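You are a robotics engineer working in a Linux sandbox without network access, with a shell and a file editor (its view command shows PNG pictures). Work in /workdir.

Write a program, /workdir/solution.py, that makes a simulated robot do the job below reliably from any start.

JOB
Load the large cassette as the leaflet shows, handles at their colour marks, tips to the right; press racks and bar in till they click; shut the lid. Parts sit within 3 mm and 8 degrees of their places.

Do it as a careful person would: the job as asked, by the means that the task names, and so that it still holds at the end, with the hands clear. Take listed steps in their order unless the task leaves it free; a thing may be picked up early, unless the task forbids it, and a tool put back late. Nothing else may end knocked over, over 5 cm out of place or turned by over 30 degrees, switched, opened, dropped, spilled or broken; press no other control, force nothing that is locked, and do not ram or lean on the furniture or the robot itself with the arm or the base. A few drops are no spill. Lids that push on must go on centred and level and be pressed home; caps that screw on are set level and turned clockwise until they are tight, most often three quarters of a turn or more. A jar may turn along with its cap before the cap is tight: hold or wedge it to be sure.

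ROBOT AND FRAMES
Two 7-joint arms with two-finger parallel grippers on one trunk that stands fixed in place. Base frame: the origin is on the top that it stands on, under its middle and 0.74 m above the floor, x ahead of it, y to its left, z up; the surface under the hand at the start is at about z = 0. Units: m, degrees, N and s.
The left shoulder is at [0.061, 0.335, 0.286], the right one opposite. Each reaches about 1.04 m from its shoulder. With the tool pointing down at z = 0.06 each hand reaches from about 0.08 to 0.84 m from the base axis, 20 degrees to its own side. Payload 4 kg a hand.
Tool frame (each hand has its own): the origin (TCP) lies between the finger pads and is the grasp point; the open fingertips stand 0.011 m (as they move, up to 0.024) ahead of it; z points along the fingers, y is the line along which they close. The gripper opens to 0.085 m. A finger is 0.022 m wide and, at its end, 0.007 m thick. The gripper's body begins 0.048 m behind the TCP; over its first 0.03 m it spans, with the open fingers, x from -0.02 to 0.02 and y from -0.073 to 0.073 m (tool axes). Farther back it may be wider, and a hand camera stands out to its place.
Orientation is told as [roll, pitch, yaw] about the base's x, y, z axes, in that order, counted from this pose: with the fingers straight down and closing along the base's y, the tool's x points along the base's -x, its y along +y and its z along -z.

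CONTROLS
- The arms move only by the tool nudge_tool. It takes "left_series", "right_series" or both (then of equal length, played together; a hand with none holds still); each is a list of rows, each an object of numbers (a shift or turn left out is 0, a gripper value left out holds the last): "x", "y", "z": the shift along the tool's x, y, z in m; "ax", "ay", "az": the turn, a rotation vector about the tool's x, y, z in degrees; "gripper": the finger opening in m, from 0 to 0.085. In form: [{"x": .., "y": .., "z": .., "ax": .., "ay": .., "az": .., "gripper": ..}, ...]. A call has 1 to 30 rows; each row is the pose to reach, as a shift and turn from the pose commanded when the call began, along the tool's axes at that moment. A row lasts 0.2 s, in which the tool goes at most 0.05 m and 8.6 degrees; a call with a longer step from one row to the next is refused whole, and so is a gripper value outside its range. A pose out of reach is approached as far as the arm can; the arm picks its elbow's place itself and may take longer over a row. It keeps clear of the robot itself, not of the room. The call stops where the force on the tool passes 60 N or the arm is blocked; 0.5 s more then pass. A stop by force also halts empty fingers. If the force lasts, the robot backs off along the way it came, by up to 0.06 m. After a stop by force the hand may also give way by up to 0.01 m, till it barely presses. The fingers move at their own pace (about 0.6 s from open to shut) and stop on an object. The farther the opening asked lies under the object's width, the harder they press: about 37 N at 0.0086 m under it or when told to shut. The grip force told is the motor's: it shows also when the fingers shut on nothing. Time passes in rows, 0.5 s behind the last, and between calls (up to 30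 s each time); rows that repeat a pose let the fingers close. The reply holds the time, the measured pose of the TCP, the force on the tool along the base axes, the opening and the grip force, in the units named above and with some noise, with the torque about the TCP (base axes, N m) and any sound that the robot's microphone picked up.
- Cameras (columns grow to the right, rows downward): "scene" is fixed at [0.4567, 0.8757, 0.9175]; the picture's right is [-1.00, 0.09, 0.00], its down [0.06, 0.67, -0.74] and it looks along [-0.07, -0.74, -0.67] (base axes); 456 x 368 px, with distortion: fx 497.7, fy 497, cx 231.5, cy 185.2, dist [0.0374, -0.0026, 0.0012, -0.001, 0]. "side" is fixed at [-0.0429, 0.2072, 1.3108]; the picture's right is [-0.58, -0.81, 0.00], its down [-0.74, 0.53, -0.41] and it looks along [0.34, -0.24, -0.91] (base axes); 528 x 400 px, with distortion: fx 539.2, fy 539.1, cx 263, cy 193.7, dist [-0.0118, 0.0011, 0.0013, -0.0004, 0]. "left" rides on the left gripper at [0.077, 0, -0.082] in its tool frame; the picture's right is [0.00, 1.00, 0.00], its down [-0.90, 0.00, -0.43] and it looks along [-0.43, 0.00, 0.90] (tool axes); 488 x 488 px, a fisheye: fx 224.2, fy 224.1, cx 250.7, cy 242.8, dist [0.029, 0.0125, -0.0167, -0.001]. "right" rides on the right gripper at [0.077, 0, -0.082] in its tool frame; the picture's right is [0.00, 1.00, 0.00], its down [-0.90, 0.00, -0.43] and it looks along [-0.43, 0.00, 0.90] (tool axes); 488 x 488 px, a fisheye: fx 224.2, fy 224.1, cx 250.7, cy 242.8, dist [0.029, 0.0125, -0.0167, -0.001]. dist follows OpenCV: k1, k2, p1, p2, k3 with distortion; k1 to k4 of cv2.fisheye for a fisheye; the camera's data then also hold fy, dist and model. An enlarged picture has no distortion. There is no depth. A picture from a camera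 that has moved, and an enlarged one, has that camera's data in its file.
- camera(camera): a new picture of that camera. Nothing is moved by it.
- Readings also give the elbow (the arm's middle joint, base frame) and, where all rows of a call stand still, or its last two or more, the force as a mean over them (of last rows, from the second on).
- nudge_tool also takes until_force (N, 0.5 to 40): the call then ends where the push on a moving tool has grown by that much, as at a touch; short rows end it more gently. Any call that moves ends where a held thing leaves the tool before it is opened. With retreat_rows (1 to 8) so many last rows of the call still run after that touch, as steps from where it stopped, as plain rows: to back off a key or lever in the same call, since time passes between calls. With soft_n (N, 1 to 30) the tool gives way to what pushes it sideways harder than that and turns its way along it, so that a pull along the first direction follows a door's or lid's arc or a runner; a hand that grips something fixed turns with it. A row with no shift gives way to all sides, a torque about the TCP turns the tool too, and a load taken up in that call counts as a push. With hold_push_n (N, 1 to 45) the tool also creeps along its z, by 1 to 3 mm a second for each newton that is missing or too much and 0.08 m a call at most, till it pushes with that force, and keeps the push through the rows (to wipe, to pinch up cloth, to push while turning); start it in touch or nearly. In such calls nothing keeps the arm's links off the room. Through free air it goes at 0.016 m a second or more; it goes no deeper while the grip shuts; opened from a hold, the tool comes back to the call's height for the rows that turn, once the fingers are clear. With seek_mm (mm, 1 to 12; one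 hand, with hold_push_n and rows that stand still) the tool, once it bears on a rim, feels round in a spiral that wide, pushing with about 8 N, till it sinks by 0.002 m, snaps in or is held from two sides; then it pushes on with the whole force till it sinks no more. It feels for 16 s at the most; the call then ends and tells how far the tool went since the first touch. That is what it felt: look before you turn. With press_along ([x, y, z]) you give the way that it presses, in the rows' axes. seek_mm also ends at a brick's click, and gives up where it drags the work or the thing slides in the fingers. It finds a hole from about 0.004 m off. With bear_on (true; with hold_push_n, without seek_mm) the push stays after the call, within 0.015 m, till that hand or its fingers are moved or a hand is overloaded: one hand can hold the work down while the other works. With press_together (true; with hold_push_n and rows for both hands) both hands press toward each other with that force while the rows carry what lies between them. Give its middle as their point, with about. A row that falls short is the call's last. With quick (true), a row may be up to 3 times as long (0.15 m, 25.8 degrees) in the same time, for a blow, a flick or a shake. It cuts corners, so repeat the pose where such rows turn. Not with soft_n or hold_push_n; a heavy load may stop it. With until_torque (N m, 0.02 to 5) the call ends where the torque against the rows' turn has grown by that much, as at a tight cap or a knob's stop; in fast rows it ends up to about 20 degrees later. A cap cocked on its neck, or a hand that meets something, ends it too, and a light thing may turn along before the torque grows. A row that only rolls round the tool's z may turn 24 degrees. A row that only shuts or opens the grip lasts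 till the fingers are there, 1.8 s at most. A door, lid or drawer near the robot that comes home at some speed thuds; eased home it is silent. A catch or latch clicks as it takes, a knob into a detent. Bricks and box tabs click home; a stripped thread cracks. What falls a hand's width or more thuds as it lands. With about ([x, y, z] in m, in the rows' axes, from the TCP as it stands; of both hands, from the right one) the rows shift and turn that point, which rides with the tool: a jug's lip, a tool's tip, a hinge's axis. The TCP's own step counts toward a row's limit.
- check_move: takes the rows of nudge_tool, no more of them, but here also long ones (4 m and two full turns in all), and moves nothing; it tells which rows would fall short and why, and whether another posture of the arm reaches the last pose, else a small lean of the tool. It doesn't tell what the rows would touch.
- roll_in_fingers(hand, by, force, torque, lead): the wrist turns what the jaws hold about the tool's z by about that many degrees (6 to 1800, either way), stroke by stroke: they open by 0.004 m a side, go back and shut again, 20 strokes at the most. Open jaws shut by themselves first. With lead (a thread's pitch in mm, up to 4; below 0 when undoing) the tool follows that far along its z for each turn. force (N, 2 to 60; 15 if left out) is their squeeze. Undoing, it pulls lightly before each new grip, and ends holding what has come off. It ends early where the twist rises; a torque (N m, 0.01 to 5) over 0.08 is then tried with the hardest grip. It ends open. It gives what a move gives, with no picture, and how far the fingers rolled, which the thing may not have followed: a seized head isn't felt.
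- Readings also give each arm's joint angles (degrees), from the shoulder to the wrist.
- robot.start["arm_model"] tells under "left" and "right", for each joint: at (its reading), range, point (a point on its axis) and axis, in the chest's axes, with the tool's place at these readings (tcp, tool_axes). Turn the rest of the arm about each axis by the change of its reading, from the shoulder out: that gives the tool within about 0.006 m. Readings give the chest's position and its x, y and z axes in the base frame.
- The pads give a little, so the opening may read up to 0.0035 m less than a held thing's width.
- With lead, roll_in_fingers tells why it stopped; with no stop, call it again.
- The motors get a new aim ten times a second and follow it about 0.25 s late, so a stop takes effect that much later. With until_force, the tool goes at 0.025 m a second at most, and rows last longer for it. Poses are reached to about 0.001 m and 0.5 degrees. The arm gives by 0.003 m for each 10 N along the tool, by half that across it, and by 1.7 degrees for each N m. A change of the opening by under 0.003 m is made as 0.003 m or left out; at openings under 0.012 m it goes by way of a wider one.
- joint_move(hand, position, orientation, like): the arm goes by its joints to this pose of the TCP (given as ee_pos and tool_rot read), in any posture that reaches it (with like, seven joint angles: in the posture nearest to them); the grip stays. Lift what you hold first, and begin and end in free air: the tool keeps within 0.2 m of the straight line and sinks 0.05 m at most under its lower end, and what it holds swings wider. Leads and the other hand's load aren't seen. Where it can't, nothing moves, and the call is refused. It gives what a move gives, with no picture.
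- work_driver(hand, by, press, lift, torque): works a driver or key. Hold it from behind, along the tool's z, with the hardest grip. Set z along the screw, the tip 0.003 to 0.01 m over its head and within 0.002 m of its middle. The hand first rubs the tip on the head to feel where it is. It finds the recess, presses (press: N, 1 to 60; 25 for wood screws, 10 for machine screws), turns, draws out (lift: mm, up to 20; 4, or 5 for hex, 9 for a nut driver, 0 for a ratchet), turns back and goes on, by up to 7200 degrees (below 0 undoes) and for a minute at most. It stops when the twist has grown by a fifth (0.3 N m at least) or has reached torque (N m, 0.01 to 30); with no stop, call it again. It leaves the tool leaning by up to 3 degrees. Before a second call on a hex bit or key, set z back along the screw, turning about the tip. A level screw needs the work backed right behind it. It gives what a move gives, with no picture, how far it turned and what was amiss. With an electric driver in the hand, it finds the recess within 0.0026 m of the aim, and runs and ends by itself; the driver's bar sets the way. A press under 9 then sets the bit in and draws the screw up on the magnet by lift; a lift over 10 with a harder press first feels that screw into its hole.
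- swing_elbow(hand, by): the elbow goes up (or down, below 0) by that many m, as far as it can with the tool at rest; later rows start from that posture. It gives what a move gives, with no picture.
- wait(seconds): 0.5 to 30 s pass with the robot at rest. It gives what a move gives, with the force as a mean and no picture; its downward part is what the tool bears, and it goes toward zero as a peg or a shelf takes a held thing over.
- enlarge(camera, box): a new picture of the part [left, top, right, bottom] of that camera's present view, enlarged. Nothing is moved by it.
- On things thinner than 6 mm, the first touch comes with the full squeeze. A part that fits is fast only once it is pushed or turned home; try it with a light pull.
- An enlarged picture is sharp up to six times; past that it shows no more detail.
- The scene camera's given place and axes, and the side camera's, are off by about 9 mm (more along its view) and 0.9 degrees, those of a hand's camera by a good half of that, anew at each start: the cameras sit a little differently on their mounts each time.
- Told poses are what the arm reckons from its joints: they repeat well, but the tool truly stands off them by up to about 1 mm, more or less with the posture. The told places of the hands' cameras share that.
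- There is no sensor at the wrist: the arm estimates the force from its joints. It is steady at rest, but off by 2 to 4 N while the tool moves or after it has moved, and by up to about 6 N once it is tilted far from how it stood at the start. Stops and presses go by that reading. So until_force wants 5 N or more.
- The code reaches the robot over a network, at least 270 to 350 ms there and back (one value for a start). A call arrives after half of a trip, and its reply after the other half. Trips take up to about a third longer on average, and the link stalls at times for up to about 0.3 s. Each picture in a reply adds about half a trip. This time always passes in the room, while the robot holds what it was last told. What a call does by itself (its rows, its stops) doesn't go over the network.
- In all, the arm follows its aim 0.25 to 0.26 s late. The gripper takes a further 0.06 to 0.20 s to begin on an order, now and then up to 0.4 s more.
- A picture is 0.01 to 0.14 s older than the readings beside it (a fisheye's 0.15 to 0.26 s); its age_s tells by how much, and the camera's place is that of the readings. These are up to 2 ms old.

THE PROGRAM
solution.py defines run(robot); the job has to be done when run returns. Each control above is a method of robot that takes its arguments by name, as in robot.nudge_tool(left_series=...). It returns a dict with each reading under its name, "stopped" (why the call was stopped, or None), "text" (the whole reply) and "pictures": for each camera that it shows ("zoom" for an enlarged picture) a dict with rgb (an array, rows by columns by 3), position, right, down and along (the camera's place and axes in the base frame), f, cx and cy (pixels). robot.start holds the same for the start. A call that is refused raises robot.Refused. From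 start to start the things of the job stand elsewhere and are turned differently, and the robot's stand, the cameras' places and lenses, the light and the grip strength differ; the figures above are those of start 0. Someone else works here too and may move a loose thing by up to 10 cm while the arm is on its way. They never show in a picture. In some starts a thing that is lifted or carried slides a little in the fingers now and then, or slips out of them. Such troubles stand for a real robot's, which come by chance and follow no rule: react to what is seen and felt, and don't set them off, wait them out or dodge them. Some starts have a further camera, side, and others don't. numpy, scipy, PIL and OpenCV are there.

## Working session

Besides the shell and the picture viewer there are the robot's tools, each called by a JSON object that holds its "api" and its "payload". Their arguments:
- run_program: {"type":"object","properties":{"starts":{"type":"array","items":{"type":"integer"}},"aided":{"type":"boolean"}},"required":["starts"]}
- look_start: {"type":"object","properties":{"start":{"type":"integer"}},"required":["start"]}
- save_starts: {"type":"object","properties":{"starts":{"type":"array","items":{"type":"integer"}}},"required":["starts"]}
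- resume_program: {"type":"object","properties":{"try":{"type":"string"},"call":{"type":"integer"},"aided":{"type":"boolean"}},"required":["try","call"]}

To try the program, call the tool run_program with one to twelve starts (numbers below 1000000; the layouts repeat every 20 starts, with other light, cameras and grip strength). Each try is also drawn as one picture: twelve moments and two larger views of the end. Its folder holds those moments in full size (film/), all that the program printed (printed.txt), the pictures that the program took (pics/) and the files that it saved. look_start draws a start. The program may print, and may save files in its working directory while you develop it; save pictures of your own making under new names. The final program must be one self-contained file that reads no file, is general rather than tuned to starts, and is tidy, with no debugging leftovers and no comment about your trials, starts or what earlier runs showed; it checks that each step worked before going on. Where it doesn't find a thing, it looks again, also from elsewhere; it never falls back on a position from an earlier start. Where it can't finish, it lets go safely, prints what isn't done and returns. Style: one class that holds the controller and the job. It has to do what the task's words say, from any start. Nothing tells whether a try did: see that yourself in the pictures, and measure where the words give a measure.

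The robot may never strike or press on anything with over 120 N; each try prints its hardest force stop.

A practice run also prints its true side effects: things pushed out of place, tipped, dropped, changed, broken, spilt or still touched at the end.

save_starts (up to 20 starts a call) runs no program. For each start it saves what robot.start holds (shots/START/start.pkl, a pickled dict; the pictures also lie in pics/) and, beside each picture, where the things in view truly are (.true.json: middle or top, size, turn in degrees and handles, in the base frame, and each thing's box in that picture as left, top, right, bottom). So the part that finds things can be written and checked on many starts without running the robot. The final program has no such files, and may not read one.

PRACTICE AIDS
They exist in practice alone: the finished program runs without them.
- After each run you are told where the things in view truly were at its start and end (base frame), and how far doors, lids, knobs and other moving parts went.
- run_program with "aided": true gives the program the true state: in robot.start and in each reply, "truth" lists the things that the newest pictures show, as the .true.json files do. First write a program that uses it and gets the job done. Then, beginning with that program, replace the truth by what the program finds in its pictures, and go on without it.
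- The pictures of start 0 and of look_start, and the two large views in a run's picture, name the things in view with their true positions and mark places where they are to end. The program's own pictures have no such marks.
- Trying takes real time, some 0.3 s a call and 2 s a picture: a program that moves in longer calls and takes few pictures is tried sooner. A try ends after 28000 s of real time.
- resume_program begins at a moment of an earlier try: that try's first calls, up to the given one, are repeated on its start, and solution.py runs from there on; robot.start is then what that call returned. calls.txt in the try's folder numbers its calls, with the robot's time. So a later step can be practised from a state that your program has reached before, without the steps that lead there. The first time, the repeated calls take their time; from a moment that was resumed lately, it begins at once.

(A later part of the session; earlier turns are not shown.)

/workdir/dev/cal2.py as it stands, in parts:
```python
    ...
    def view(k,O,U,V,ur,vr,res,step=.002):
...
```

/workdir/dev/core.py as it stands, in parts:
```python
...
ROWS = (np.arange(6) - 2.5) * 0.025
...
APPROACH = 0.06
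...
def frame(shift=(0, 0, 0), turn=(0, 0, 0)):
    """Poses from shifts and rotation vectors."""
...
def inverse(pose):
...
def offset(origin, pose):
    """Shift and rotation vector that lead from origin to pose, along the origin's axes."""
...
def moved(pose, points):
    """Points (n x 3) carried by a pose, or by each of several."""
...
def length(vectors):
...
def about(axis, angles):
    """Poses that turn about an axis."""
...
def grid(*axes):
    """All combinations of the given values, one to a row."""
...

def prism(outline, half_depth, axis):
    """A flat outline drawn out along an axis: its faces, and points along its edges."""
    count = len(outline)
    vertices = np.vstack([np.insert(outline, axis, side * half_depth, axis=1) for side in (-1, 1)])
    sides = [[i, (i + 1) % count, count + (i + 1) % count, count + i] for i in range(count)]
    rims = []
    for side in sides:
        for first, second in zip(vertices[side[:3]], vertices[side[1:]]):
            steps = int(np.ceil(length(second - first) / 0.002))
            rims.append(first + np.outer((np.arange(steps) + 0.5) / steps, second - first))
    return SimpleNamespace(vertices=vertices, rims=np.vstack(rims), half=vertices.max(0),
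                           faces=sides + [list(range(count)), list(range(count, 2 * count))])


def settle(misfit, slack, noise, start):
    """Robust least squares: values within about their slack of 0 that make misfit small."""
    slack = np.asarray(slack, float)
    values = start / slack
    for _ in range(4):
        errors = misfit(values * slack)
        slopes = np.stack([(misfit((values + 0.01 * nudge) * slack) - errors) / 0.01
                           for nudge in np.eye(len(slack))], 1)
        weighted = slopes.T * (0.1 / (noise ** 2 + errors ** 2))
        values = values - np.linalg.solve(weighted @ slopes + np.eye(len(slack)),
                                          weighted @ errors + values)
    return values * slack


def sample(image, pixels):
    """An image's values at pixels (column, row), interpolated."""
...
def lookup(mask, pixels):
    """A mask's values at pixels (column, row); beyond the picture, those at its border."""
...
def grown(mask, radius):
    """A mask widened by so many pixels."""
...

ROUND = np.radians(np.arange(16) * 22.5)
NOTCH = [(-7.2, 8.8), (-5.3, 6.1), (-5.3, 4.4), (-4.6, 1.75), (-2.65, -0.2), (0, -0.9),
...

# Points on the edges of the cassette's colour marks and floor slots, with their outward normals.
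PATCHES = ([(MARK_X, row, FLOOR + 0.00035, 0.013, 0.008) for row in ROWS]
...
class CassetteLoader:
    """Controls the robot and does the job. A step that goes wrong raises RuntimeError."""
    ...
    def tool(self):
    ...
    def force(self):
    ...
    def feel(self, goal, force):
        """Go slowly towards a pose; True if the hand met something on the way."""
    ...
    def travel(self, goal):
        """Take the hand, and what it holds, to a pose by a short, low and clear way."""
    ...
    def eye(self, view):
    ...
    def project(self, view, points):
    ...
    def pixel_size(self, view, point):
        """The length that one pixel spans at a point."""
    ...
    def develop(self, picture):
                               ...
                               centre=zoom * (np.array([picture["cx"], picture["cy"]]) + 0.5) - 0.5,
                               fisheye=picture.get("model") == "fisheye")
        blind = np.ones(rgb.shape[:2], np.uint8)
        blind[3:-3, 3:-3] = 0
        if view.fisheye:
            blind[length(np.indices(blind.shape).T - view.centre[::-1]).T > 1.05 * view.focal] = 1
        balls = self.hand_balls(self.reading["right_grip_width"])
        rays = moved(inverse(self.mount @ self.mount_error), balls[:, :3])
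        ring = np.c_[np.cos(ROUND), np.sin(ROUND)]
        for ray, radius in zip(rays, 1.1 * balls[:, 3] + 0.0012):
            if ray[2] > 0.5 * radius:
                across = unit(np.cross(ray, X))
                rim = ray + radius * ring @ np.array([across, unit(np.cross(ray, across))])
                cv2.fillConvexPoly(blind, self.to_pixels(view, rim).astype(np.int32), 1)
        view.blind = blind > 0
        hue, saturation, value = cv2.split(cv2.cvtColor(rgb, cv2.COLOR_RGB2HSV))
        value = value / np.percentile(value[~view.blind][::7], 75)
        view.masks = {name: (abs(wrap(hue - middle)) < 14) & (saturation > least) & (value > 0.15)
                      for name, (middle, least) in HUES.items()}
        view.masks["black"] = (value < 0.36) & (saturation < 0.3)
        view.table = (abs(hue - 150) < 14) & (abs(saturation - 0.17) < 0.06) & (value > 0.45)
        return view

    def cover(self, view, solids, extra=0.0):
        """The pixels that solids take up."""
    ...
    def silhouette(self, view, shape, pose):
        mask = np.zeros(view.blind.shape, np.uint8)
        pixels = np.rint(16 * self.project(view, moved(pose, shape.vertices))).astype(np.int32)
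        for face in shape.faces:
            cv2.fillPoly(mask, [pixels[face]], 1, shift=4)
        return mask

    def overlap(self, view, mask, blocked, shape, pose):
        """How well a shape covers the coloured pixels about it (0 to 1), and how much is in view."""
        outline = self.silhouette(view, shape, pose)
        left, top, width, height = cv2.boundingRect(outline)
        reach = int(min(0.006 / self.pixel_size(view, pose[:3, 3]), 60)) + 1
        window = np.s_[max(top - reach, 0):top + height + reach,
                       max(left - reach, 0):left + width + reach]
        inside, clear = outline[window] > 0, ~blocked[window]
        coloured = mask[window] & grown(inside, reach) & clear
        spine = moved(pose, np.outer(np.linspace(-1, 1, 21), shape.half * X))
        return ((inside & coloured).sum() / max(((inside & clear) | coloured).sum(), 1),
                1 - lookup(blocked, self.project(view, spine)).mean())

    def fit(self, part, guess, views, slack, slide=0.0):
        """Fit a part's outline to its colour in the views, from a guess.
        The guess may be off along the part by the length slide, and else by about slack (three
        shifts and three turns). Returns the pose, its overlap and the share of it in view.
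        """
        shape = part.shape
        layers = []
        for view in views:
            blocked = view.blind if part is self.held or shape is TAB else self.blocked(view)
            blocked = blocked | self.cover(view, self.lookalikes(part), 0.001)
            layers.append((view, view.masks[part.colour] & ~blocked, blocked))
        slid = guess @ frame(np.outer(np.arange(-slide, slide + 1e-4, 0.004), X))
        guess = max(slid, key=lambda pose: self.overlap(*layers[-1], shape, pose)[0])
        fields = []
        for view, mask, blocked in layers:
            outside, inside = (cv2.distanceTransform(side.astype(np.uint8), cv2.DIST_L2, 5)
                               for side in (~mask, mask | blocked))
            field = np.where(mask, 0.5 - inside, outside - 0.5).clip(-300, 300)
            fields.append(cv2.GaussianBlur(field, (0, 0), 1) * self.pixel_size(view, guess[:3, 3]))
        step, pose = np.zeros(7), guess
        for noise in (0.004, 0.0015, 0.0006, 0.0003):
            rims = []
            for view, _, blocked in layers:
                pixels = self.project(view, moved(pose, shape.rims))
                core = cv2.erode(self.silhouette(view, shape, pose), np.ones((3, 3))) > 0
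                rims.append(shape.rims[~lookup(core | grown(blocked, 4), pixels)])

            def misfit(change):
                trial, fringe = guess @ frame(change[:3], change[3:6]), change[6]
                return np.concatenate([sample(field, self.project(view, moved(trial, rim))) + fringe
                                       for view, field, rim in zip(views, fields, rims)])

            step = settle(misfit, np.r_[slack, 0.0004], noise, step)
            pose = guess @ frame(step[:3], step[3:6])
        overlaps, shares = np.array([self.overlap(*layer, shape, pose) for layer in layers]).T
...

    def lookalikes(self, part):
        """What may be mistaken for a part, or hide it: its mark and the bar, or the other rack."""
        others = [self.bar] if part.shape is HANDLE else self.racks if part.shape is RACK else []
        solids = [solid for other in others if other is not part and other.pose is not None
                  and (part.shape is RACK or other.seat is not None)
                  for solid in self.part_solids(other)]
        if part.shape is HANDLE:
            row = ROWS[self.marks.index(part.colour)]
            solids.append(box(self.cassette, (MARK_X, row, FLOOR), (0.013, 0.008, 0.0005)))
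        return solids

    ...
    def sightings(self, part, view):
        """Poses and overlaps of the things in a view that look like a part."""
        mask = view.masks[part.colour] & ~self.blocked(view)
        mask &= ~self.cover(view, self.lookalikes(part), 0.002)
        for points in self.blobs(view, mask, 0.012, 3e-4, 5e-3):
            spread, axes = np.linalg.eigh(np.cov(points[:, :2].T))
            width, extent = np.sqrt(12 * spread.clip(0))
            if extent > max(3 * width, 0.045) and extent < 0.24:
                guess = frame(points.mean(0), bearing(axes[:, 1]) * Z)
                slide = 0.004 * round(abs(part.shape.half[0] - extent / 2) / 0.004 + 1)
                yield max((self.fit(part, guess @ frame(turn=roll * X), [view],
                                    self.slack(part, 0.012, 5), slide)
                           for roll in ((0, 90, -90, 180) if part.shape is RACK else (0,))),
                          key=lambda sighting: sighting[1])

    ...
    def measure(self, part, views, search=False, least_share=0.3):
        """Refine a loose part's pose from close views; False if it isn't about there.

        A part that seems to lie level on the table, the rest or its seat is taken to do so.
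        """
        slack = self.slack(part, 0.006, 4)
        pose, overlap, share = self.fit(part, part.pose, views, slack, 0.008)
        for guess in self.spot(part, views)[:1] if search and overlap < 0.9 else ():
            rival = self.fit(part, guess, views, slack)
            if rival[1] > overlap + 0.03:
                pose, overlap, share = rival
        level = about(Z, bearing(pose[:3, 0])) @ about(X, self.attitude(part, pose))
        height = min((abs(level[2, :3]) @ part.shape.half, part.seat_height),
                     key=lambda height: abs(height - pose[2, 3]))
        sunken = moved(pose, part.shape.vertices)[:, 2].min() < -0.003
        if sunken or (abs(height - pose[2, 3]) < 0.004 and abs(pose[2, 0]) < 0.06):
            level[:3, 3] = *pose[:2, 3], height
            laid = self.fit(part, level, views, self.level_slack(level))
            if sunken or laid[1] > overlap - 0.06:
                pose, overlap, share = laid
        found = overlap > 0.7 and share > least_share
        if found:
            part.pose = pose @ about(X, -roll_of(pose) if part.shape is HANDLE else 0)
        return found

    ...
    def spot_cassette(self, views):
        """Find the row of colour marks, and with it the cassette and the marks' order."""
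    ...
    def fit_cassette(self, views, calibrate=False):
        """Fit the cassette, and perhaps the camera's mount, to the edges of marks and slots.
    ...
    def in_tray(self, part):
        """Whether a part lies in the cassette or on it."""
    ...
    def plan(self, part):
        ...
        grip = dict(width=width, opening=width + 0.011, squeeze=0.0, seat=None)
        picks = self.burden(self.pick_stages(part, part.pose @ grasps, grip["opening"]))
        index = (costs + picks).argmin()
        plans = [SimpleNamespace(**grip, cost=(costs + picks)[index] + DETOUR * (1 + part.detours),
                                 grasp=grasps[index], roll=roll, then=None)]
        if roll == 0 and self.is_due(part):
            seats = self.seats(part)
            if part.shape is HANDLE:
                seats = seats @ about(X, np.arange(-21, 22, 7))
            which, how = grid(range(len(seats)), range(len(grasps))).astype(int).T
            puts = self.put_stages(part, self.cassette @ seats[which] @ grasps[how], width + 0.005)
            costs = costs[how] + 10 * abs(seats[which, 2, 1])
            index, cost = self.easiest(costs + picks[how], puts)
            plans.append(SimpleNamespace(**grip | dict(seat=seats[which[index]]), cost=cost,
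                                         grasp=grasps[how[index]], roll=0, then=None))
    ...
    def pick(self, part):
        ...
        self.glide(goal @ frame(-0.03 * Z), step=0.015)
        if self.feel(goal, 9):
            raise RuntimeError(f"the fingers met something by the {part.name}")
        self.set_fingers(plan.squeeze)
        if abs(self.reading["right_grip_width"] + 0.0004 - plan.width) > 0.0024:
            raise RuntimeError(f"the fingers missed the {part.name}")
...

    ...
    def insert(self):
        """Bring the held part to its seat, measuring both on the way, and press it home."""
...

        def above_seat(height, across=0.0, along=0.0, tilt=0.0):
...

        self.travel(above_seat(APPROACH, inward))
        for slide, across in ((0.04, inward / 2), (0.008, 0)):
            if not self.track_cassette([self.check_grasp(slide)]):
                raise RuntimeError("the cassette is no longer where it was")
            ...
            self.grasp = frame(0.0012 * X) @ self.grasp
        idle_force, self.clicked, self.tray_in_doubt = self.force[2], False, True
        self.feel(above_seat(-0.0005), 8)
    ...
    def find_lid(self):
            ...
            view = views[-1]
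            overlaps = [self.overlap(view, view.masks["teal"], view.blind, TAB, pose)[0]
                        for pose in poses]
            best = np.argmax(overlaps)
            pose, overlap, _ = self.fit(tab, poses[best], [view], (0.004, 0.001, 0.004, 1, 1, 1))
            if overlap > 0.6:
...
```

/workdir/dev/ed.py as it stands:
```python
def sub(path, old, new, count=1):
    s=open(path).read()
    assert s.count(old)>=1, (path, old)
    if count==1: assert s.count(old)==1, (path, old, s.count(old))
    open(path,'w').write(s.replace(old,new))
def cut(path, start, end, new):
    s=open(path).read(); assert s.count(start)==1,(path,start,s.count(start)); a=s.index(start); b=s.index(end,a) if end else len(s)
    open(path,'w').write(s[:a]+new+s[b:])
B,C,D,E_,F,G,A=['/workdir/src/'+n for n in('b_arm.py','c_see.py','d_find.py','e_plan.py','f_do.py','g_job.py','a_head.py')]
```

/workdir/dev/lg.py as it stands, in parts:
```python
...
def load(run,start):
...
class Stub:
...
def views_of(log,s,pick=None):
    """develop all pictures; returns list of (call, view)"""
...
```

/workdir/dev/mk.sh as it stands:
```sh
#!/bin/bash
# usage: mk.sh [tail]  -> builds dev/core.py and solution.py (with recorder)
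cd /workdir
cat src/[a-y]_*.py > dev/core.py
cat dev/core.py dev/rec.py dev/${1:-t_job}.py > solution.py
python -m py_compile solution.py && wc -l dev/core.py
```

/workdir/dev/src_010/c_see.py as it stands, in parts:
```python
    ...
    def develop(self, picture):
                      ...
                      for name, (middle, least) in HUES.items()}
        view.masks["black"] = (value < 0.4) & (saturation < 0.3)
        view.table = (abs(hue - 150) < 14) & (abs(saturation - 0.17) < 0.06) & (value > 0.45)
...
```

View /workdir/v/a.png

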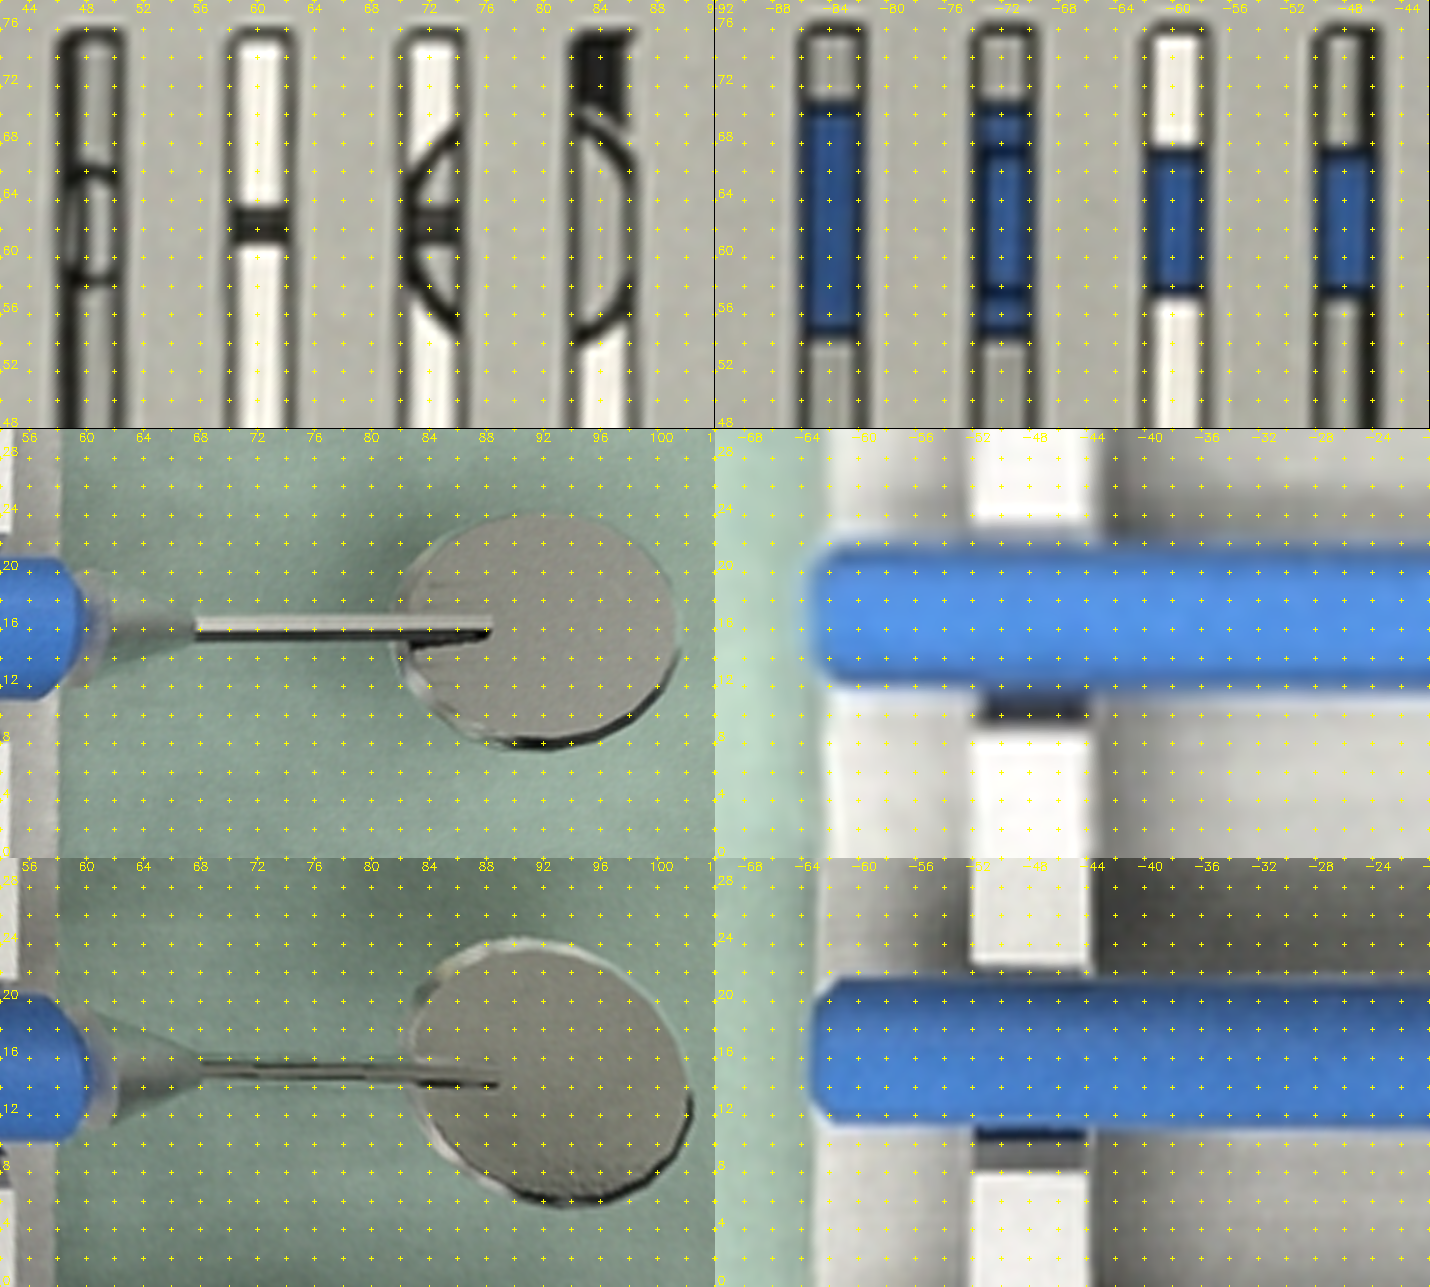

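```bash
cd /workdir/dev; python - <<'E'
from ed import *
cut(A,'def prism(','def settle(','''def loft(rings):
    """A shape that spans rings of corners: its faces, and points along its edges."""
    vertices, count = np.vstack(rings), len(rings[0])
    loops = np.arange(len(vertices)).reshape(-1, count)
    sides = [[near[i - 1], near[i], far[i], far[i - 1]]
             for near, far in zip(loops, loops[1:]) for i in range(count)]
    edges = {frozenset((side[i - 1], side[i])) for side in sides for i in range(4)}
    rims = []
    for first, second in vertices[sorted(map(sorted, edges))]:
        steps = int(np.ceil(length(second - first) / 0.002))
        rims.append(first + np.outer((np.arange(steps) + 0.5) / steps, second - first))
    return SimpleNamespace(vertices=vertices, rims=np.vstack(rims), half=vertices.max(0),
                           faces=sides + [loops[0], loops[-1]])


def prism(outline, half_depth, axis):
    """A flat outline drawn out along an axis; both are given in millimetres."""
    return loft([np.insert(np.array(outline, float), axis, side * half_depth, axis=1) / 1000
                 for side in (-1, 1)])


def lathe(*profile):
    """A round shape from places along x and radii, in millimetres."""
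    return loft([np.insert(radius * RING, 0, x, axis=1) / 1000 for x, radius in profile])


''')
cut(A,'ROUND = np','# Points on the edges','''RING = about(Z, np.arange(16) * 22.5)[:, :2, 0]
NOTCH = [(-7.2, 8.8), (-5.3, 6.1), (-5.3, 4.4), (-4.6, 1.75), (-2.65, -0.2), (0, -0.9),
         (2.65, -0.2), (4.6, 1.75), (5.3, 4.4), (5.3, 6.1), (7.2, 8.8)]
RACK = prism([(78, 8.8), (78, -8.8), (-78, -8.8), (-78, 8.8)]
             + [(1000 * row + x, z) for row in ROWS for x, z in NOTCH], 6, 1)
BAR = prism([(-86, -7), (86, -7), (86, 7), (-86, 7)], 5, 2)
TAB = prism([(-20, -9.5), (20, -9.5), (20, 9.5), (-20, 9.5)], 2, 2)
HANDLE = lathe((-60, 3.8), (-58.5, 5), (58, 5), (60, 3.8))
COLLAR = lathe((60, 3.8), (62, 4), (69, 1))

''')
sub(C,'''        ring = np.c_[np.cos(ROUND), np.sin(ROUND)]
''','')
sub(C,'radius * ring @','radius * RING @')
sub(C,'''            cv2.fillPoly(mask, [pixels[face]], 1, shift=4)
        return mask
''','''            cv2.fillPoly(mask, [pixels[face]], 1, shift=4)
        if shape is HANDLE and (inverse(pose) @ self.eye(view))[0, 3] > shape.half[0]:
            mask[self.silhouette(view, COLLAR, pose) > 0] = 0
        return mask
''')
sub(C,'''                core = cv2.erode(self.silhouette(view, shape, pose), np.ones((3, 3))) > 0
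                rims.append(shape.rims[~lookup(core | grown(blocked, 4), pixels)])
''','''                outline = cv2.morphologyEx(self.silhouette(view, shape, pose), cv2.MORPH_GRADIENT,
                                           np.ones((3, 3))) > 0
                rims.append(shape.rims[lookup(outline & ~grown(blocked, 4), pixels)])
''')
sub(C,'''            layers.append((view, view.masks[part.colour] & ~blocked, blocked))
''','''            mask = view.masks[part.colour]
            if part.colour == "black":
                # Slots and shadows are as dark as the handle, but narrower.
                radius = 0.003 / self.pixel_size(view, guess[:3, 3])
                mask = grown(~grown(~(mask | blocked), radius), radius) & mask
            layers.append((view, mask & ~blocked, blocked))
''')
sub(C,'view.masks["black"] = (value < 0.36)','view.masks["black"] = (value < 0.42)')
sub(E_,'np.arange(-21, 22, 7)','np.arange(-14, 15, 7)')
E
./mk.sh; cat > t8.py <<'E'
# t8.py RUN START : replay handle measurements (review pairs and in-hand) against truth
from lg import *
import re
run,st=sys.argv[1:3]
log=load(run,st); s=CassetteLoader(Stub(log[0][2]))
tr=open(f'/workdir/runs/{run}_start{st}/trace.txt').read().split('\n')
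pics=[n for n,e in enumerate(log) if e[0] in('camera','enlarge')]
rev=[];hand=[];last=[]
for l in tr:
    m=re.match(r'#(\d+) (enlarge|camera)',l)
    if m: last.append(int(m[1]))
    if 'check_grasp' in l: hand.append(last[-1])
    if 'fit_cassette' in l and prev.startswith('#') and mode=='rev': rev.append(last[-2:])
    if l.startswith('>>'): mode='rev' if 'find_cassette' in l else ''
    prev=l
rev=rev[2:int(sys.argv[3]) if len(sys.argv)>3 else 12]; hand=hand[:34]
V={v.n:v for v in views_of(log,s,set(pics[:9]))}
L=[V[n] for n in pics[:9]]; s.spot_cassette(L[:5]); s.fit_cassette(L[5:9],True); s.fit_cassette(L[5:9],True)
def tp(v,p):
    for t in v.truth:
        if t['name'].startswith(p.colour+' ') and max(t.get('size',[0]))>0.15 and min(t['size'])<0.02:
            Lt=163 if p.colour=='blue' else 161 if p.colour=='black' else 154
            return t,(Lt/2-60)/1000
    return None,0
for pair in rev:
    vs=views_of(log,s,set(pair)); s.fit_cassette(vs); out=''
    for p in s.instruments:
        t,o=tp(vs[0],p)
        if t is None: continue
        p.pose=true=frame(t['centre'],t['yaw']*Z)@frame(-o*X)
        if not s.in_tray(p): continue
        p.pose=true@frame((0.003,0.001,0))
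        f=s.fit; ov=[]
        s.fit=lambda *a,**k:(ov.append(f(*a,**k)),ov[-1])[1]
        s.measure(p,vs); del s.fit
        e=offset(true,ov[-1][0])*1000; out+=' %s %.1f %.1f z%.1f o%.2f |'%(p.colour[:3],e[0],e[1],offset(true,ov[0][0])[2]*1000,ov[-1][1])
    print(pair[0],out)
for p in s.parts: p.pose=None
for n in hand:
    v=views_of(log,s,{n})[0]; s.reading=v.reading
    for p in s.instruments:
        t,o=tp(v,p)
        if t is None or length(np.array(t['centre'])-s.tool[:3,3])>0.07 or t['centre'][2]<0.03: continue
        true=frame(t['centre'],t['yaw']*Z)@frame(-o*X); s.held=p; p.pose=true@frame(0.003*X); s.grasp=inverse(true)@s.tool
        g=s.grasp; axes=abs(g[:3,:3]); turns=axes@(0.7,4,0.7)*(0.01,1,1)
        pose,ov,_=s.fit(p,p.pose,[v],np.r_[axes@(0.005,0.001,0.002),turns],0.008)
        print('hand',n,p.colour,'d%.0f cam x%.0f z%.0f'%(g[0,3]*1e3,*(g@s.mount)[[0,2],3]*1e3),np.round(offset(true,pose)*(1e3,1e3,1e3,1,1,1),1),'%.2f'%ov); s.held=None; p.pose=None
E
time python t8.py 011 2
```

```text
1466 dev/core.py
177  bla 0.5 0.8 z1.8 o0.70 |
227  bla 0.8 0.7 z0.8 o0.71 | blu 0.7 -1.0 z-0.1 o0.94 |
253  bla 2.0 -0.2 z1.2 o0.72 | yel 0.2 -0.4 z-1.2 o0.91 | blu 1.1 -0.9 z0.2 o0.96 |
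282  bla 0.6 1.1 z1.7 o0.70 | red 0.1 0.0 z-0.4 o0.93 | yel 0.0 -0.2 z-0.2 o0.91 | blu 0.7 -0.7 z1.3 o0.95 |
314  bla 1.0 0.8 z-0.1 o0.69 | gre 0.1 -0.6 z-2.0 o0.91 | red 0.4 -0.2 z-2.4 o0.92 | yel 0.2 -0.6 z-2.1 o0.91 | blu 0.5 -1.0 z-0.4 o0.95 |
349  bla 1.3 -0.5 z0.3 o0.67 | pur -0.3 -0.2 z0.1 o0.91 | gre -0.2 -0.5 z-0.6 o0.92 | red 0.0 -0.0 z-1.3 o0.92 | yel 0.1 -0.4 z-1.3 o0.91 | blu 0.7 -0.7 z0.4 o0.95 |
377  bla -0.2 1.0 z0.8 o0.69 | pur 0.1 -1.2 z-0.6 o0.91 | gre 0.1 -0.5 z-0.3 o0.92 | red 0.1 -0.1 z-0.9 o0.93 | yel -0.2 -0.4 z-1.3 o0.91 | blu 0.8 -0.8 z-0.2 o0.95 |
401  bla -8.9 0.6 z2.1 o0.66 | pur -0.0 -0.2 z1.5 o0.90 | gre -0.4 -0.4 z1.1 o0.91 | red -0.1 0.0 z0.7 o0.92 | yel -0.1 -0.3 z0.3 o0.91 | blu 0.8 -0.6 z1.1 o0.93 |
426  bla -0.0 0.1 z0.2 o0.67 | pur 0.3 -0.9 z0.3 o0.91 | gre 0.9 -0.6 z-0.3 o0.92 | red 0.0 -0.2 z-0.7 o0.92 | yel -0.2 -0.5 z-0.9 o0.90 | blu 0.8 -0.9 z0.4 o0.95 |
450  bla 0.3 0.1 z2.8 o0.70 | pur 0.5 -0.2 z2.4 o0.90 | gre 0.9 -0.4 z1.8 o0.90 | red -0.0 0.1 z1.2 o0.91 | yel -0.2 -0.3 z0.9 o0.90 | blu 0.4 -0.6 z2.1 o0.92 |
hand 167 black d1 cam x-88 z79 [ 1.1 -0.7 -0.7  0.  -0.4  0.3] 0.88
hand 169 black d2 cam x-88 z79 [ 1.6 -0.3 -0.3  0.  -0.1  0.3] 0.94
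hand 196 blue d11 cam x-65 z103 [ 1.6 -0.2 -0.2 -0.  -1.9  0.2] 0.89
hand 199 blue d10 cam x-65 z103 [ 0.3 -0.3 -0.2  0.  -0.4 -0.1] 0.95
hand 218 blue d-38 cam x51 z88 [-0.2 -0.6  0.4 -0.   0.2 -0.2] 0.95
hand 220 blue d-38 cam x50 z88 [-0.1 -0.1 -0.1  0.  -0.2 -0.1] 0.94
hand 244 yellow d5 cam x-56 z114 [ 0.4  0.3 -0.2  0.  -1.1 -0.1] 0.96
hand 246 yellow d6 cam x-53 z116 [-0.4 -0.3  0.5  0.  -0.  -0.2] 0.96
hand 273 red d15 cam x-45 z115 [-0.3 -0.   0.4 -0.  -0.7 -0.2] 0.97
hand 275 red d16 cam x-43 z116 [ 0.1 -0.2  0.4  0.  -0.1  0.1] 0.96
hand 305 green d15 cam x-45 z116 [ 0.5  0.1  0.4 -0.  -1.4 -0.1] 0.92
hand 307 green d15 cam x-43 z117 [-0.3  0.  -0.1  0.   0.6 -0. ] 0.95
hand 340 purple d14 cam x-46 z116 [ 0.3 -0.  -0.  -0.  -0.8  0.1] 0.93
hand 342 purple d15 cam x-43 z117 [ 0.1 -0.4  0.4  0.   1.4  0.3] 0.94
hand 368 black d-34 cam x66 z73 [ 0.3 -0.6 -0.6  0.   0.8  0.3] 0.92
hand 370 black d-35 cam x63 z74 [-0.6 -0.6 -0.3  0.  -0.4 -0.1] 0.80
hand 392 black d-35 cam x65 z74 [-0.1 -0.  -0.4  0.   0.9 -0.4] 0.93
hand 394 black d-35 cam x64 z73 [ 0.1 -0.1 -0.1  0.  -0.  -0.2] 0.84
hand 417 purple d4 cam x111 z55 [-2.  -0.4 -0.8 -0.   1.7 -0. ] 0.94
hand 419 purple d4 cam x110 z56 [-1.5 -0.5 -0.9 -0.  -0.  -0.2] 0.94
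hand 441 black d-35 cam x65 z73 [-0.2 -0.2 -0.4  0.   1.2  0.4] 0.92
hand 443 black d-36 cam x63 z74 [-0.5 -0.3 -0.2  0.   0.7 -0.1] 0.82
hand 466 purple d4 cam x111 z56 [-2.  -0.1 -0.8 -0.   1.  -0.1] 0.93
hand 468 purple d3 cam x110 z56 [-1.8 -0.4 -0.9  0.  -0.1 -0. ] 0.94
real	0m14.124s
user	0m14.030s
sys	0m0.416s
```

```bash
cd /workdir/dev; cat > t9.py <<'E'
from lg import *
log=load(sys.argv[1],sys.argv[2]); s=CassetteLoader(Stub(log[0][2]))
first=[n for n,e in enumerate(log) if e[0]=='camera'][:1]
pick=[int(x) for x in sys.argv[3:]]
V=[v for v in views_of(log,s,set(pick+first)) if v.n in pick]
A=[];B=[];Cc=[]
for v in V:
    t=[t for t in v.truth if t['name'].startswith('black sp')][0]
    P=frame(t['centre'],t['yaw']*Z)
    g=grid(np.arange(-0.03,0.03,0.0003),np.arange(-0.1,0.085,0.0003),[0])[:,[1,0,2]]
    px=s.project(v,moved(P,g)).reshape(200,-1,2).astype(np.float32)
    im=cv2.remap(v.rgb,px[...,0],px[...,1],1); ref=np.percentile(v.rgb.max(2)[~v.blind][::7],75)
    A.append(((im/ref)[:,:,::-1]**0.8*330).clip(0,255).astype(np.uint8))
    m=v.masks['black']; r=0.003/s.pixel_size(v,P[:3,3]); o=grown(~grown(~m,r),r)&m
    A.append(cv2.remap((m*100+o*155).astype(np.uint8),px[...,0],px[...,1],0)[...,None].repeat(3,2))
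cv2.imwrite('/workdir/v/a.png',np.vstack([np.hstack(A[i:i+2]) for i in range(0,len(A),2)]))
E
python t9.py 011 2 177 179 401 403
```

```text
(no output)
```

View /workdir/v/a.png

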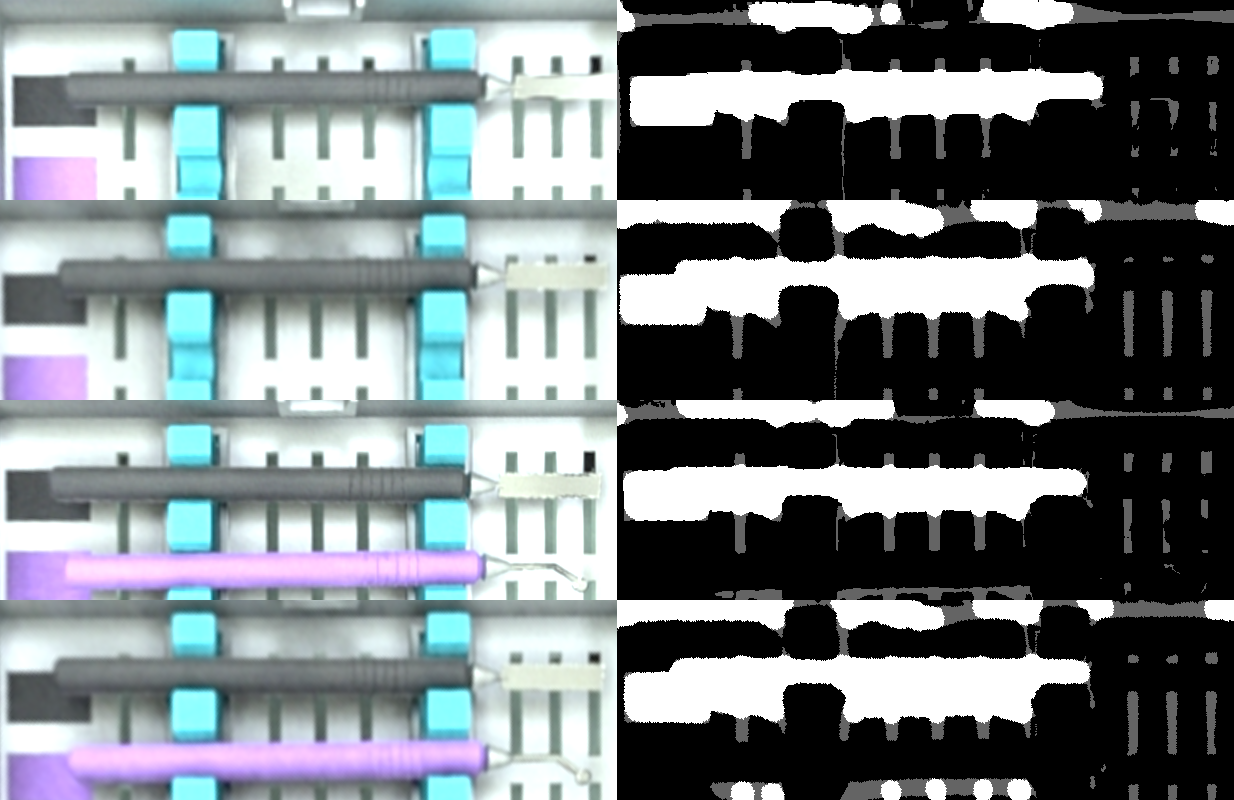

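```bash
cd /workdir/dev; python - <<'E'
from ed import *
cut(C,'    def overlap(self','    def lookalikes(','''    def overlap(self, part, pose, view, mask, blocked):
        """How well a part covers the coloured pixels about it (0 to 1), and how much is in view."""
        outline = self.silhouette(view, part.shape, pose)
        left, top, width, height = cv2.boundingRect(outline)
        reach = int(min(0.006 / self.pixel_size(view, pose[:3, 3]), 60)) + 1
        window = np.s_[max(top - reach, 0):top + height + reach,
                       max(left - reach, 0):left + width + reach]
        inside, clear = outline[window] > 0, ~blocked[window]
        spill = (mask[window] & grown(inside, reach) & ~inside).sum()
        spill *= 0.4 if part.colour == "black" else 1
        spine = moved(pose, np.outer(np.linspace(-1, 1, 21), part.shape.half * X))
        return ((inside & mask[window]).sum() / max((inside & clear).sum() + spill, 1),
                1 - lookup(blocked, self.project(view, spine)).mean())

    def layer(self, part, pose, view):
        """A view, with the pixels that may show a part near a pose and those that tell nothing."""
        blocked = view.blind if part is self.held or part.shape is TAB else self.blocked(view)
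        blocked = blocked | self.cover(view, self.lookalikes(part), 0.001)
        mask = view.masks[part.colour]
        if part.colour == "black":
            # Slots and most shadows are as dark as the handle, but narrower.
            radius = 0.003 / self.pixel_size(view, pose[:3, 3])
            mask = mask & grown(~grown(~(mask | blocked), radius), radius)
        return view, mask & ~blocked, blocked

    def best_slide(self, part, pose, layers, slide):
        """The shift along a part, up to slide either way, that lays its spine on its colour."""
        half, reach = round(1000 * part.shape.half[0]), round(1000 * slide)
        spine = moved(pose, np.outer(np.arange(-half - reach, half + reach + 1) / 1000, X))
        votes = sum(lookup(2.0 * mask + blocked - 1, self.project(view, spine))
                    for view, mask, blocked in layers)
        shifts = np.arange(-reach, reach + 1) / 1000
        return shifts[(np.convolve(votes, np.ones(2 * half + 1), "valid") - abs(shifts)).argmax()]

    def fit(self, part, guess, views, slack, slide=0.0):
        """Fit a part's outline to its colour in the views, from a guess.

        The guess may be off along the part by the length slide, and else by about slack (three
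        shifts and three turns). Returns the pose, its overlap and the share of it in view.
        """
        layers = [self.layer(part, guess, view) for view in views]
        fields = []
        for view, mask, blocked in layers:
            outside, inside = (cv2.distanceTransform(side.astype(np.uint8), cv2.DIST_L2, 5)
                               for side in (~mask, mask | blocked))
            field = np.where(mask, 0.5 - inside, outside - 0.5).clip(-300, 300)
            fields.append(cv2.GaussianBlur(field, (0, 0), 1) * self.pixel_size(view, guess[:3, 3]))

        def misfit(change):
            trial, fringe = guess @ frame(change[:3], change[3:6]), change[6]
            return np.concatenate([sample(field, self.project(view, moved(trial, rim))) + fringe
                                   for view, field, rim in zip(views, fields, rims)])

        step, pose = np.zeros(7), guess
        for noise in (0.004, 0.002, 0.001, 0.0005, 0.0003):
            if noise == 0.002:
                guess = guess @ frame((step[0] + self.best_slide(part, pose, layers, slide)) * X)
                step[0] = 0
                pose = guess @ frame(step[:3], step[3:6])
            rims = []
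            for view, _, blocked in layers:
                outline = cv2.morphologyEx(self.silhouette(view, part.shape, pose),
                                           cv2.MORPH_GRADIENT, np.ones((3, 3))) > 0
                pixels = self.project(view, moved(pose, part.shape.rims))
                rims.append(part.shape.rims[lookup(outline & ~grown(blocked, 4), pixels)])
            step = settle(misfit, np.r_[slack, 0.0004], noise, step)
            pose = guess @ frame(step[:3], step[3:6])
        overlaps, shares = np.array([self.overlap(part, pose, *layer) for layer in layers]).T
        return pose, np.average(overlaps, weights=shares + 1e-6), shares.mean()

''')
sub(G,'''            overlaps = [self.overlap(view, view.masks["teal"], view.blind, TAB, pose)[0]
                        for pose in poses]
            best = np.argmax(overlaps)
''','''            layer = self.layer(tab, poses[0], view)
            best = np.argmax([self.overlap(tab, pose, *layer)[0] for pose in poses])
''')
sub(C,'slide = 0.004 * round(abs(part.shape.half[0] - extent / 2) / 0.004 + 1)','slide = abs(part.shape.half[0] - extent / 2) + 0.004')
sub(C,'view.masks["black"] = (value < 0.42)','view.masks["black"] = (value < 0.4)')
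sub(C,'self.fit(part, part.pose, views, slack, 0.008)','self.fit(part, part.pose, views, slack, 0.012)')
E
./mk.sh; time python t8.py 011 2 16 | cut -c1-90 | grep -v "yellow d\|red d\|green d"; cat t4.py
```

```text
1478 dev/core.py
177  bla 0.5 0.7 z1.3 o0.81 |
227  bla 0.8 0.7 z0.5 o0.82 | blu 0.6 -1.0 z-0.1 o0.94 |
253  bla 1.1 1.0 z0.2 o0.81 | yel 0.2 -0.5 z-1.3 o0.91 | blu 1.1 -0.9 z0.3 o0.96 |
282  bla 0.5 1.2 z1.3 o0.80 | red 0.1 0.0 z-0.4 o0.93 | yel -0.1 -0.2 z-0.2 o0.91 | blu 0.
314  bla 0.9 1.0 z-1.6 o0.81 | gre 0.0 -0.6 z-1.6 o0.91 | red 0.4 -0.2 z-2.4 o0.92 | yel 0
349  bla 1.1 0.2 z0.3 o0.81 | pur -0.3 -0.2 z-0.5 o0.91 | gre -0.2 -0.5 z-0.7 o0.92 | red 
377  bla -0.0 1.0 z0.2 o0.80 | pur 0.1 -1.3 z-0.1 o0.90 | gre 0.1 -0.5 z-0.3 o0.92 | red 0
401  bla -0.4 0.5 z1.3 o0.80 | pur -0.0 -0.2 z1.5 o0.90 | gre -0.4 -0.4 z1.0 o0.91 | red 0
426  bla 0.1 0.1 z0.2 o0.80 | pur 0.3 -0.9 z-0.1 o0.91 | gre 0.7 -0.6 z-0.2 o0.92 | red 0.
450  bla -0.1 1.3 z2.4 o0.79 | pur 0.6 -0.2 z2.4 o0.91 | gre 0.9 -0.4 z1.7 o0.90 | red -0.
475  bla 0.1 0.9 z0.8 o0.80 | pur 0.7 -0.5 z1.0 o0.91 | gre 0.7 -0.5 z0.7 o0.92 | red -0.1
500  bla -0.3 1.4 z1.2 o0.80 | pur 0.5 -0.8 z0.9 o0.91 | gre 0.7 -0.3 z0.7 o0.91 | red -0.
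524  bla -0.1 1.2 z-0.9 o0.80 | pur 0.6 -0.8 z-0.2 o0.91 | gre 0.7 -0.2 z-0.8 o0.92 | red 
549  bla -0.9 0.4 z2.2 o0.80 | pur 0.3 -0.6 z1.7 o0.90 | gre 0.6 -0.3 z1.2 o0.92 | red -0.
hand 167 black d1 cam x-88 z79 [ 1.  -0.7 -0.5  0.  -0.1  0.2] 0.94
hand 169 black d2 cam x-88 z79 [ 1.6 -0.3 -0.1  0.   0.1  0.3] 0.94
hand 196 blue d11 cam x-65 z103 [ 1.6 -0.2 -0.2 -0.  -1.8  0.3] 0.89
hand 199 blue d10 cam x-65 z103 [ 0.3 -0.3 -0.3  0.  -0.5 -0.1] 0.95
hand 218 blue d-38 cam x51 z88 [ 1.2 -0.7  1.  -0.   0.7 -0.1] 0.96
hand 220 blue d-38 cam x50 z88 [ 1.2 -0.2  0.4  0.   0.3 -0.1] 0.95
hand 340 purple d14 cam x-46 z116 [ 0.3 -0.   0.1 -0.  -0.8  0.1] 0.93
hand 342 purple d15 cam x-43 z117 [ 0.1 -0.5  0.4  0.   1.4  0.2] 0.94
hand 368 black d-34 cam x66 z73 [ 0.4 -0.6 -0.4  0.   0.9  0.3] 0.93
hand 370 black d-35 cam x63 z74 [-0.6 -0.7 -1.   0.   0.  -0.1] 0.90
hand 392 black d-35 cam x65 z74 [-0.  -0.  -0.6 -0.   1.1 -0.4] 0.94
hand 394 black d-35 cam x64 z73 [-0.  -0.1 -0.4  0.   0.2 -0.3] 0.91
hand 417 purple d4 cam x111 z55 [-2.1 -0.4 -0.8  0.   1.8  0. ] 0.94
hand 419 purple d4 cam x110 z56 [-2.3 -0.5 -1.3  0.   0.2 -0.2] 0.94
hand 441 black d-35 cam x65 z73 [-0.2 -0.3 -0.7  0.   1.2  0.4] 0.93
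hand 443 black d-36 cam x63 z74 [-0.5 -0.3  0.2  0.   0.4 -0.1] 0.90
hand 466 purple d4 cam x111 z56 [-2.6 -0.2 -1.2 -0.   1.2 -0.1] 0.94
hand 468 purple d3 cam x110 z56 [-1.9 -0.4 -1.   0.  -0.  -0.1] 0.94
from lg import *
from t3 import terr
CassetteLoader.seat_height=lambda s,p:0.019
ims=[]
for st in sys.argv[1:]:
    log=load('007',st); s=CassetteLoader(Stub(log[0][2])); V=views_of(log,s)
    T=truths(log)
    s.spot_cassette(V[:5]); s.fit_cassette(V[5:9],True)
    out=[]
    for p in s.instruments[::-1]:
        c=s.spot(p,V[:5])
        if not c: out.append(p.colour+' none'); continue
        p.pose=c[0]
        v=V[-2]
        c2=s.spot(p,[v])
        if not c2: out.append(p.colour+' none close'); continue
        p.pose=c2[0]
        fz=s.fit(p,p.pose,[v],s.slack(p,0.006,4))[0]; ok=s.measure(p,[v]); k=s.find_tip(p,v); k=[fz[2,3]*1000,fz[2,0]*57]
        out.append('%s %d %s %s %s'%(p.colour[:3],len(c),ok,terr(p,T).split(' up')[0],np.round(k,0) if k else k))
    print(st,' | '.join(out))
    ims.append(bgr(V[-2]))
mont(ims[:6],'/workdir/v/a.png',3,0.45)
real	0m19.581s
user	0m19.542s
sys	0m0.381s
```

```bash
cd /workdir; sed -n 132,142p runs/011_start2/trace.txt | cut -c1-175 | sed -e 's/q \[[^]]*\]//'; sed -n 214,221p runs/011_start2/trace.txt | cut -c1-175| sed -e 's/q \[[^]]*\]//'
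```

```text
#85 nudge t=172 [0.2655, -0.0654, 0.0583] [-0.1, 0.3, -90.5] F [0.4, -0.9, 0.9] g 0.0119  
#86 nudge t=174 [0.2644, -0.0649, 0.0394] [0.3, 0.3, -90.4] F [1.5, -0.5, 1.3] g 0.0119  stopped in row 7 (right hand): the force on the tool ch
#87 nudge t=175 [0.2647, -0.0648, 0.0393] [0.3, 0.3, -90.4] F [1.3, -1.4, 5.8] g 0.0119  
#88 nudge t=176 [0.2648, -0.0647, 0.0392] [0.3, 0.3, -90.4] F [0.5, -2.3, 11.4] g 0.0119  
#89 nudge t=178 [0.2649, -0.0647, 0.0392] [0.4, 0.3, -90.4] F [-0.1, -3.2, 16.7] g 0.0119  
#90 nudge t=179 [0.2653, -0.0647, 0.0392] [0.4, 0.3, -90.4] F [-0.9, -3.9, 22.2] g 0.0119  
#91 nudge t=180 [0.2651, -0.065, 0.0383] [0.4, 0.2, -90.4] F [-1.1, -4.0, 22.8] g 0.0119  heard: snap
#92 nudge t=181 [0.2652, -0.065, 0.0382] [0.3, 0.2, -90.4] F [1.6, -0.9, 3.9] g 0.0119  
#93 nudge t=182 [0.2649, -0.0652, 0.0369] [0.2, 0.2, -90.4] F [1.8, 0.1, 0.3] g 0.0168  
#94 nudge t=184 [0.2652, -0.0651, 0.0576] [0.3, 0.3, -90.4] F [-0.2, -0.2, 0.5] g 0.0168  
#95 nudge t=185 [0.2649, -0.0649, 0.0876] [0.3, 0.3, -90.3] F [0.0, -0.4, 2.3] g 0.0168  
#139 nudge t=262 [0.1914, -0.0648, 0.0582] [-0.2, 0.8, -90.6] F [1.4, -0.5, 1.5] g 0.0119  
#140 nudge t=265 [0.1913, -0.0643, 0.0384] [-0.1, 0.7, -90.1] F [-0.1, -0.8, 1.7] g 0.0119  stopped in row 7 (right hand): the force on the tool
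#141 nudge t=266 [0.1914, -0.0643, 0.0383] [-0.1, 0.7, -90.1] F [-0.5, -1.3, 6.0] g 0.0119  
#142 nudge t=267 [0.1915, -0.0643, 0.0382] [-0.1, 0.7, -90.1] F [-0.9, -2.1, 11.6] g 0.0119  
#143 nudge t=268 [0.1913, -0.0646, 0.0372] [-0.1, 0.6, -90.2] F [-0.9, -2.0, 14.8] g 0.0119  heard: snap
#144 nudge t=269 [0.1913, -0.0646, 0.0372] [-0.1, 0.6, -90.1] F [-0.1, 0.0, 0.8] g 0.0119  
#145 nudge t=271 [0.1913, -0.0648, 0.0371] [-0.1, 0.8, -90.2] F [-0.1, -0.2, 0.4] g 0.0168  
#146 nudge t=273 [0.1908, -0.0653, 0.0571] [-0.1, 0.8, -90.1] F [0.9, 0.4, -1.0] g 0.0168  
```

```bash
cd /workdir/dev; python - <<'E'
from ed import *
sub(F,'''        if self.feel(goal, 9):
            raise RuntimeError(f"the fingers met something by the {part.name}")
''','''        self.feel(goal, 9)
        if length(offset(goal, self.tool)[:3]) > 0.004:
            raise RuntimeError(f"the fingers met something by the {part.name}")
''')
sub(F,'''        self.travel(above_seat(APPROACH, inward))
''','''        self.travel(above_seat(APPROACH, inward))
        self.clicked = False
''')
sub(F,'idle_force, self.clicked, self.tray_in_doubt = self.force[2], False, True','idle_force, self.tray_in_doubt = self.force[2], True')
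E
./mk.sh
```

```text
1480 dev/core.py
```

{"api": "run_program", "payload": {"starts": [2], "aided": true}}

```text
start 2: the program ran to its end; ended at 850 s after 450 calls; force stops 0; side effects: none; picture: runs/012_start2/film.png
truly, at the start (base frame, m): large steel cassette middle [0.229, -0.065, 0.018], turned 0.0 degrees; blue mirror middle [0.265, 0.19, 0.019], turned -105.0 degrees; yellow probe middle [0.328, 0.178, 0.019], turned -105.0 degrees; red scaler middle [0.173, 0.218, 0.019], turned -105.0 degrees; green plugger middle [0.297, 0.186, 0.019], turned -105.0 degrees; purple burnisher middle [0.204, 0.21, 0.019], turned -105.0 degrees; black spatula middle [0.235, 0.199, 0.019], turned -105.0 degrees; notched rack middle [0.353, -0.215, 0.009], turned -104.0 degrees; notched rack middle [0.302, -0.363, 0.006], turned -89.0 degrees; orange holding bar middle [0.262, -0.298, 0.005], turned -70.0 degrees; leaflet middle [0.52, 0.223, 0.133], turned -99.0 degrees; large cassette lid middle [0.229, 0.063, 0.125], turned to 112.0 degrees (shut 0.0, open 112.0); instrument rest middle [0.254, 0.212, 0.01], turned -105.0 degrees; red waste tray middle [0.23, 0.41, 0.014], turned -90.0 degrees
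truly, at the end (base frame, m): large steel cassette middle [0.228, -0.056, 0.018], turned 0.0 degrees; blue mirror middle [0.234, 0.007, 0.019], turned 0.0 degrees; yellow probe middle [0.23, -0.019, 0.019], turned -1.0 degrees; red scaler middle [0.229, -0.044, 0.019], turned 0.0 degrees; green plugger middle [0.23, -0.069, 0.019], turned 0.0 degrees; purple burnisher middle [0.229, -0.094, 0.019], turned -1.0 degrees; black spatula middle [0.233, -0.119, 0.019], turned 0.0 degrees; notched rack middle [0.265, -0.056, 0.015], turned 180.0 degrees; notched rack middle [0.191, -0.056, 0.015], turned 180.0 degrees; orange holding bar middle [0.228, -0.056, 0.029], turned 0.0 degrees; large cassette lid middle [0.228, -0.059, 0.037], turned to -0.0 degrees (shut 0.0, open 112.0); green trap lid middle [0.24, 0.6, 0.107], turned -90.0 degrees; instrument rest middle [0.258, 0.211, 0.01], turned -105.0 degrees; leaflet middle [0.52, 0.223, 0.133], turned -99.0 degrees; suction trap middle [0.24, 0.6, 0.049], turned -90.0 degrees; red waste tray middle [0.23, 0.41, 0.014], turned -90.0 degrees
truly, parts that move: large cassette lid turns from 0 (shut) to 112 (open) degrees: 112 at the start, -0 to 112 on the way, -0 at the end; ultraviolet cabinet door turns from 0 (shut) to 110 (open) degrees: 0 at the start, 0 to 0 on the way, 0 at the end; ultraviolet cabinet power switch turns from 0 (shut) to 50 (open) degrees: -0 at the start, -0 to -0 on the way, -0 at the end
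Setback: the fingers met something by the second rack
DONE t=850
```

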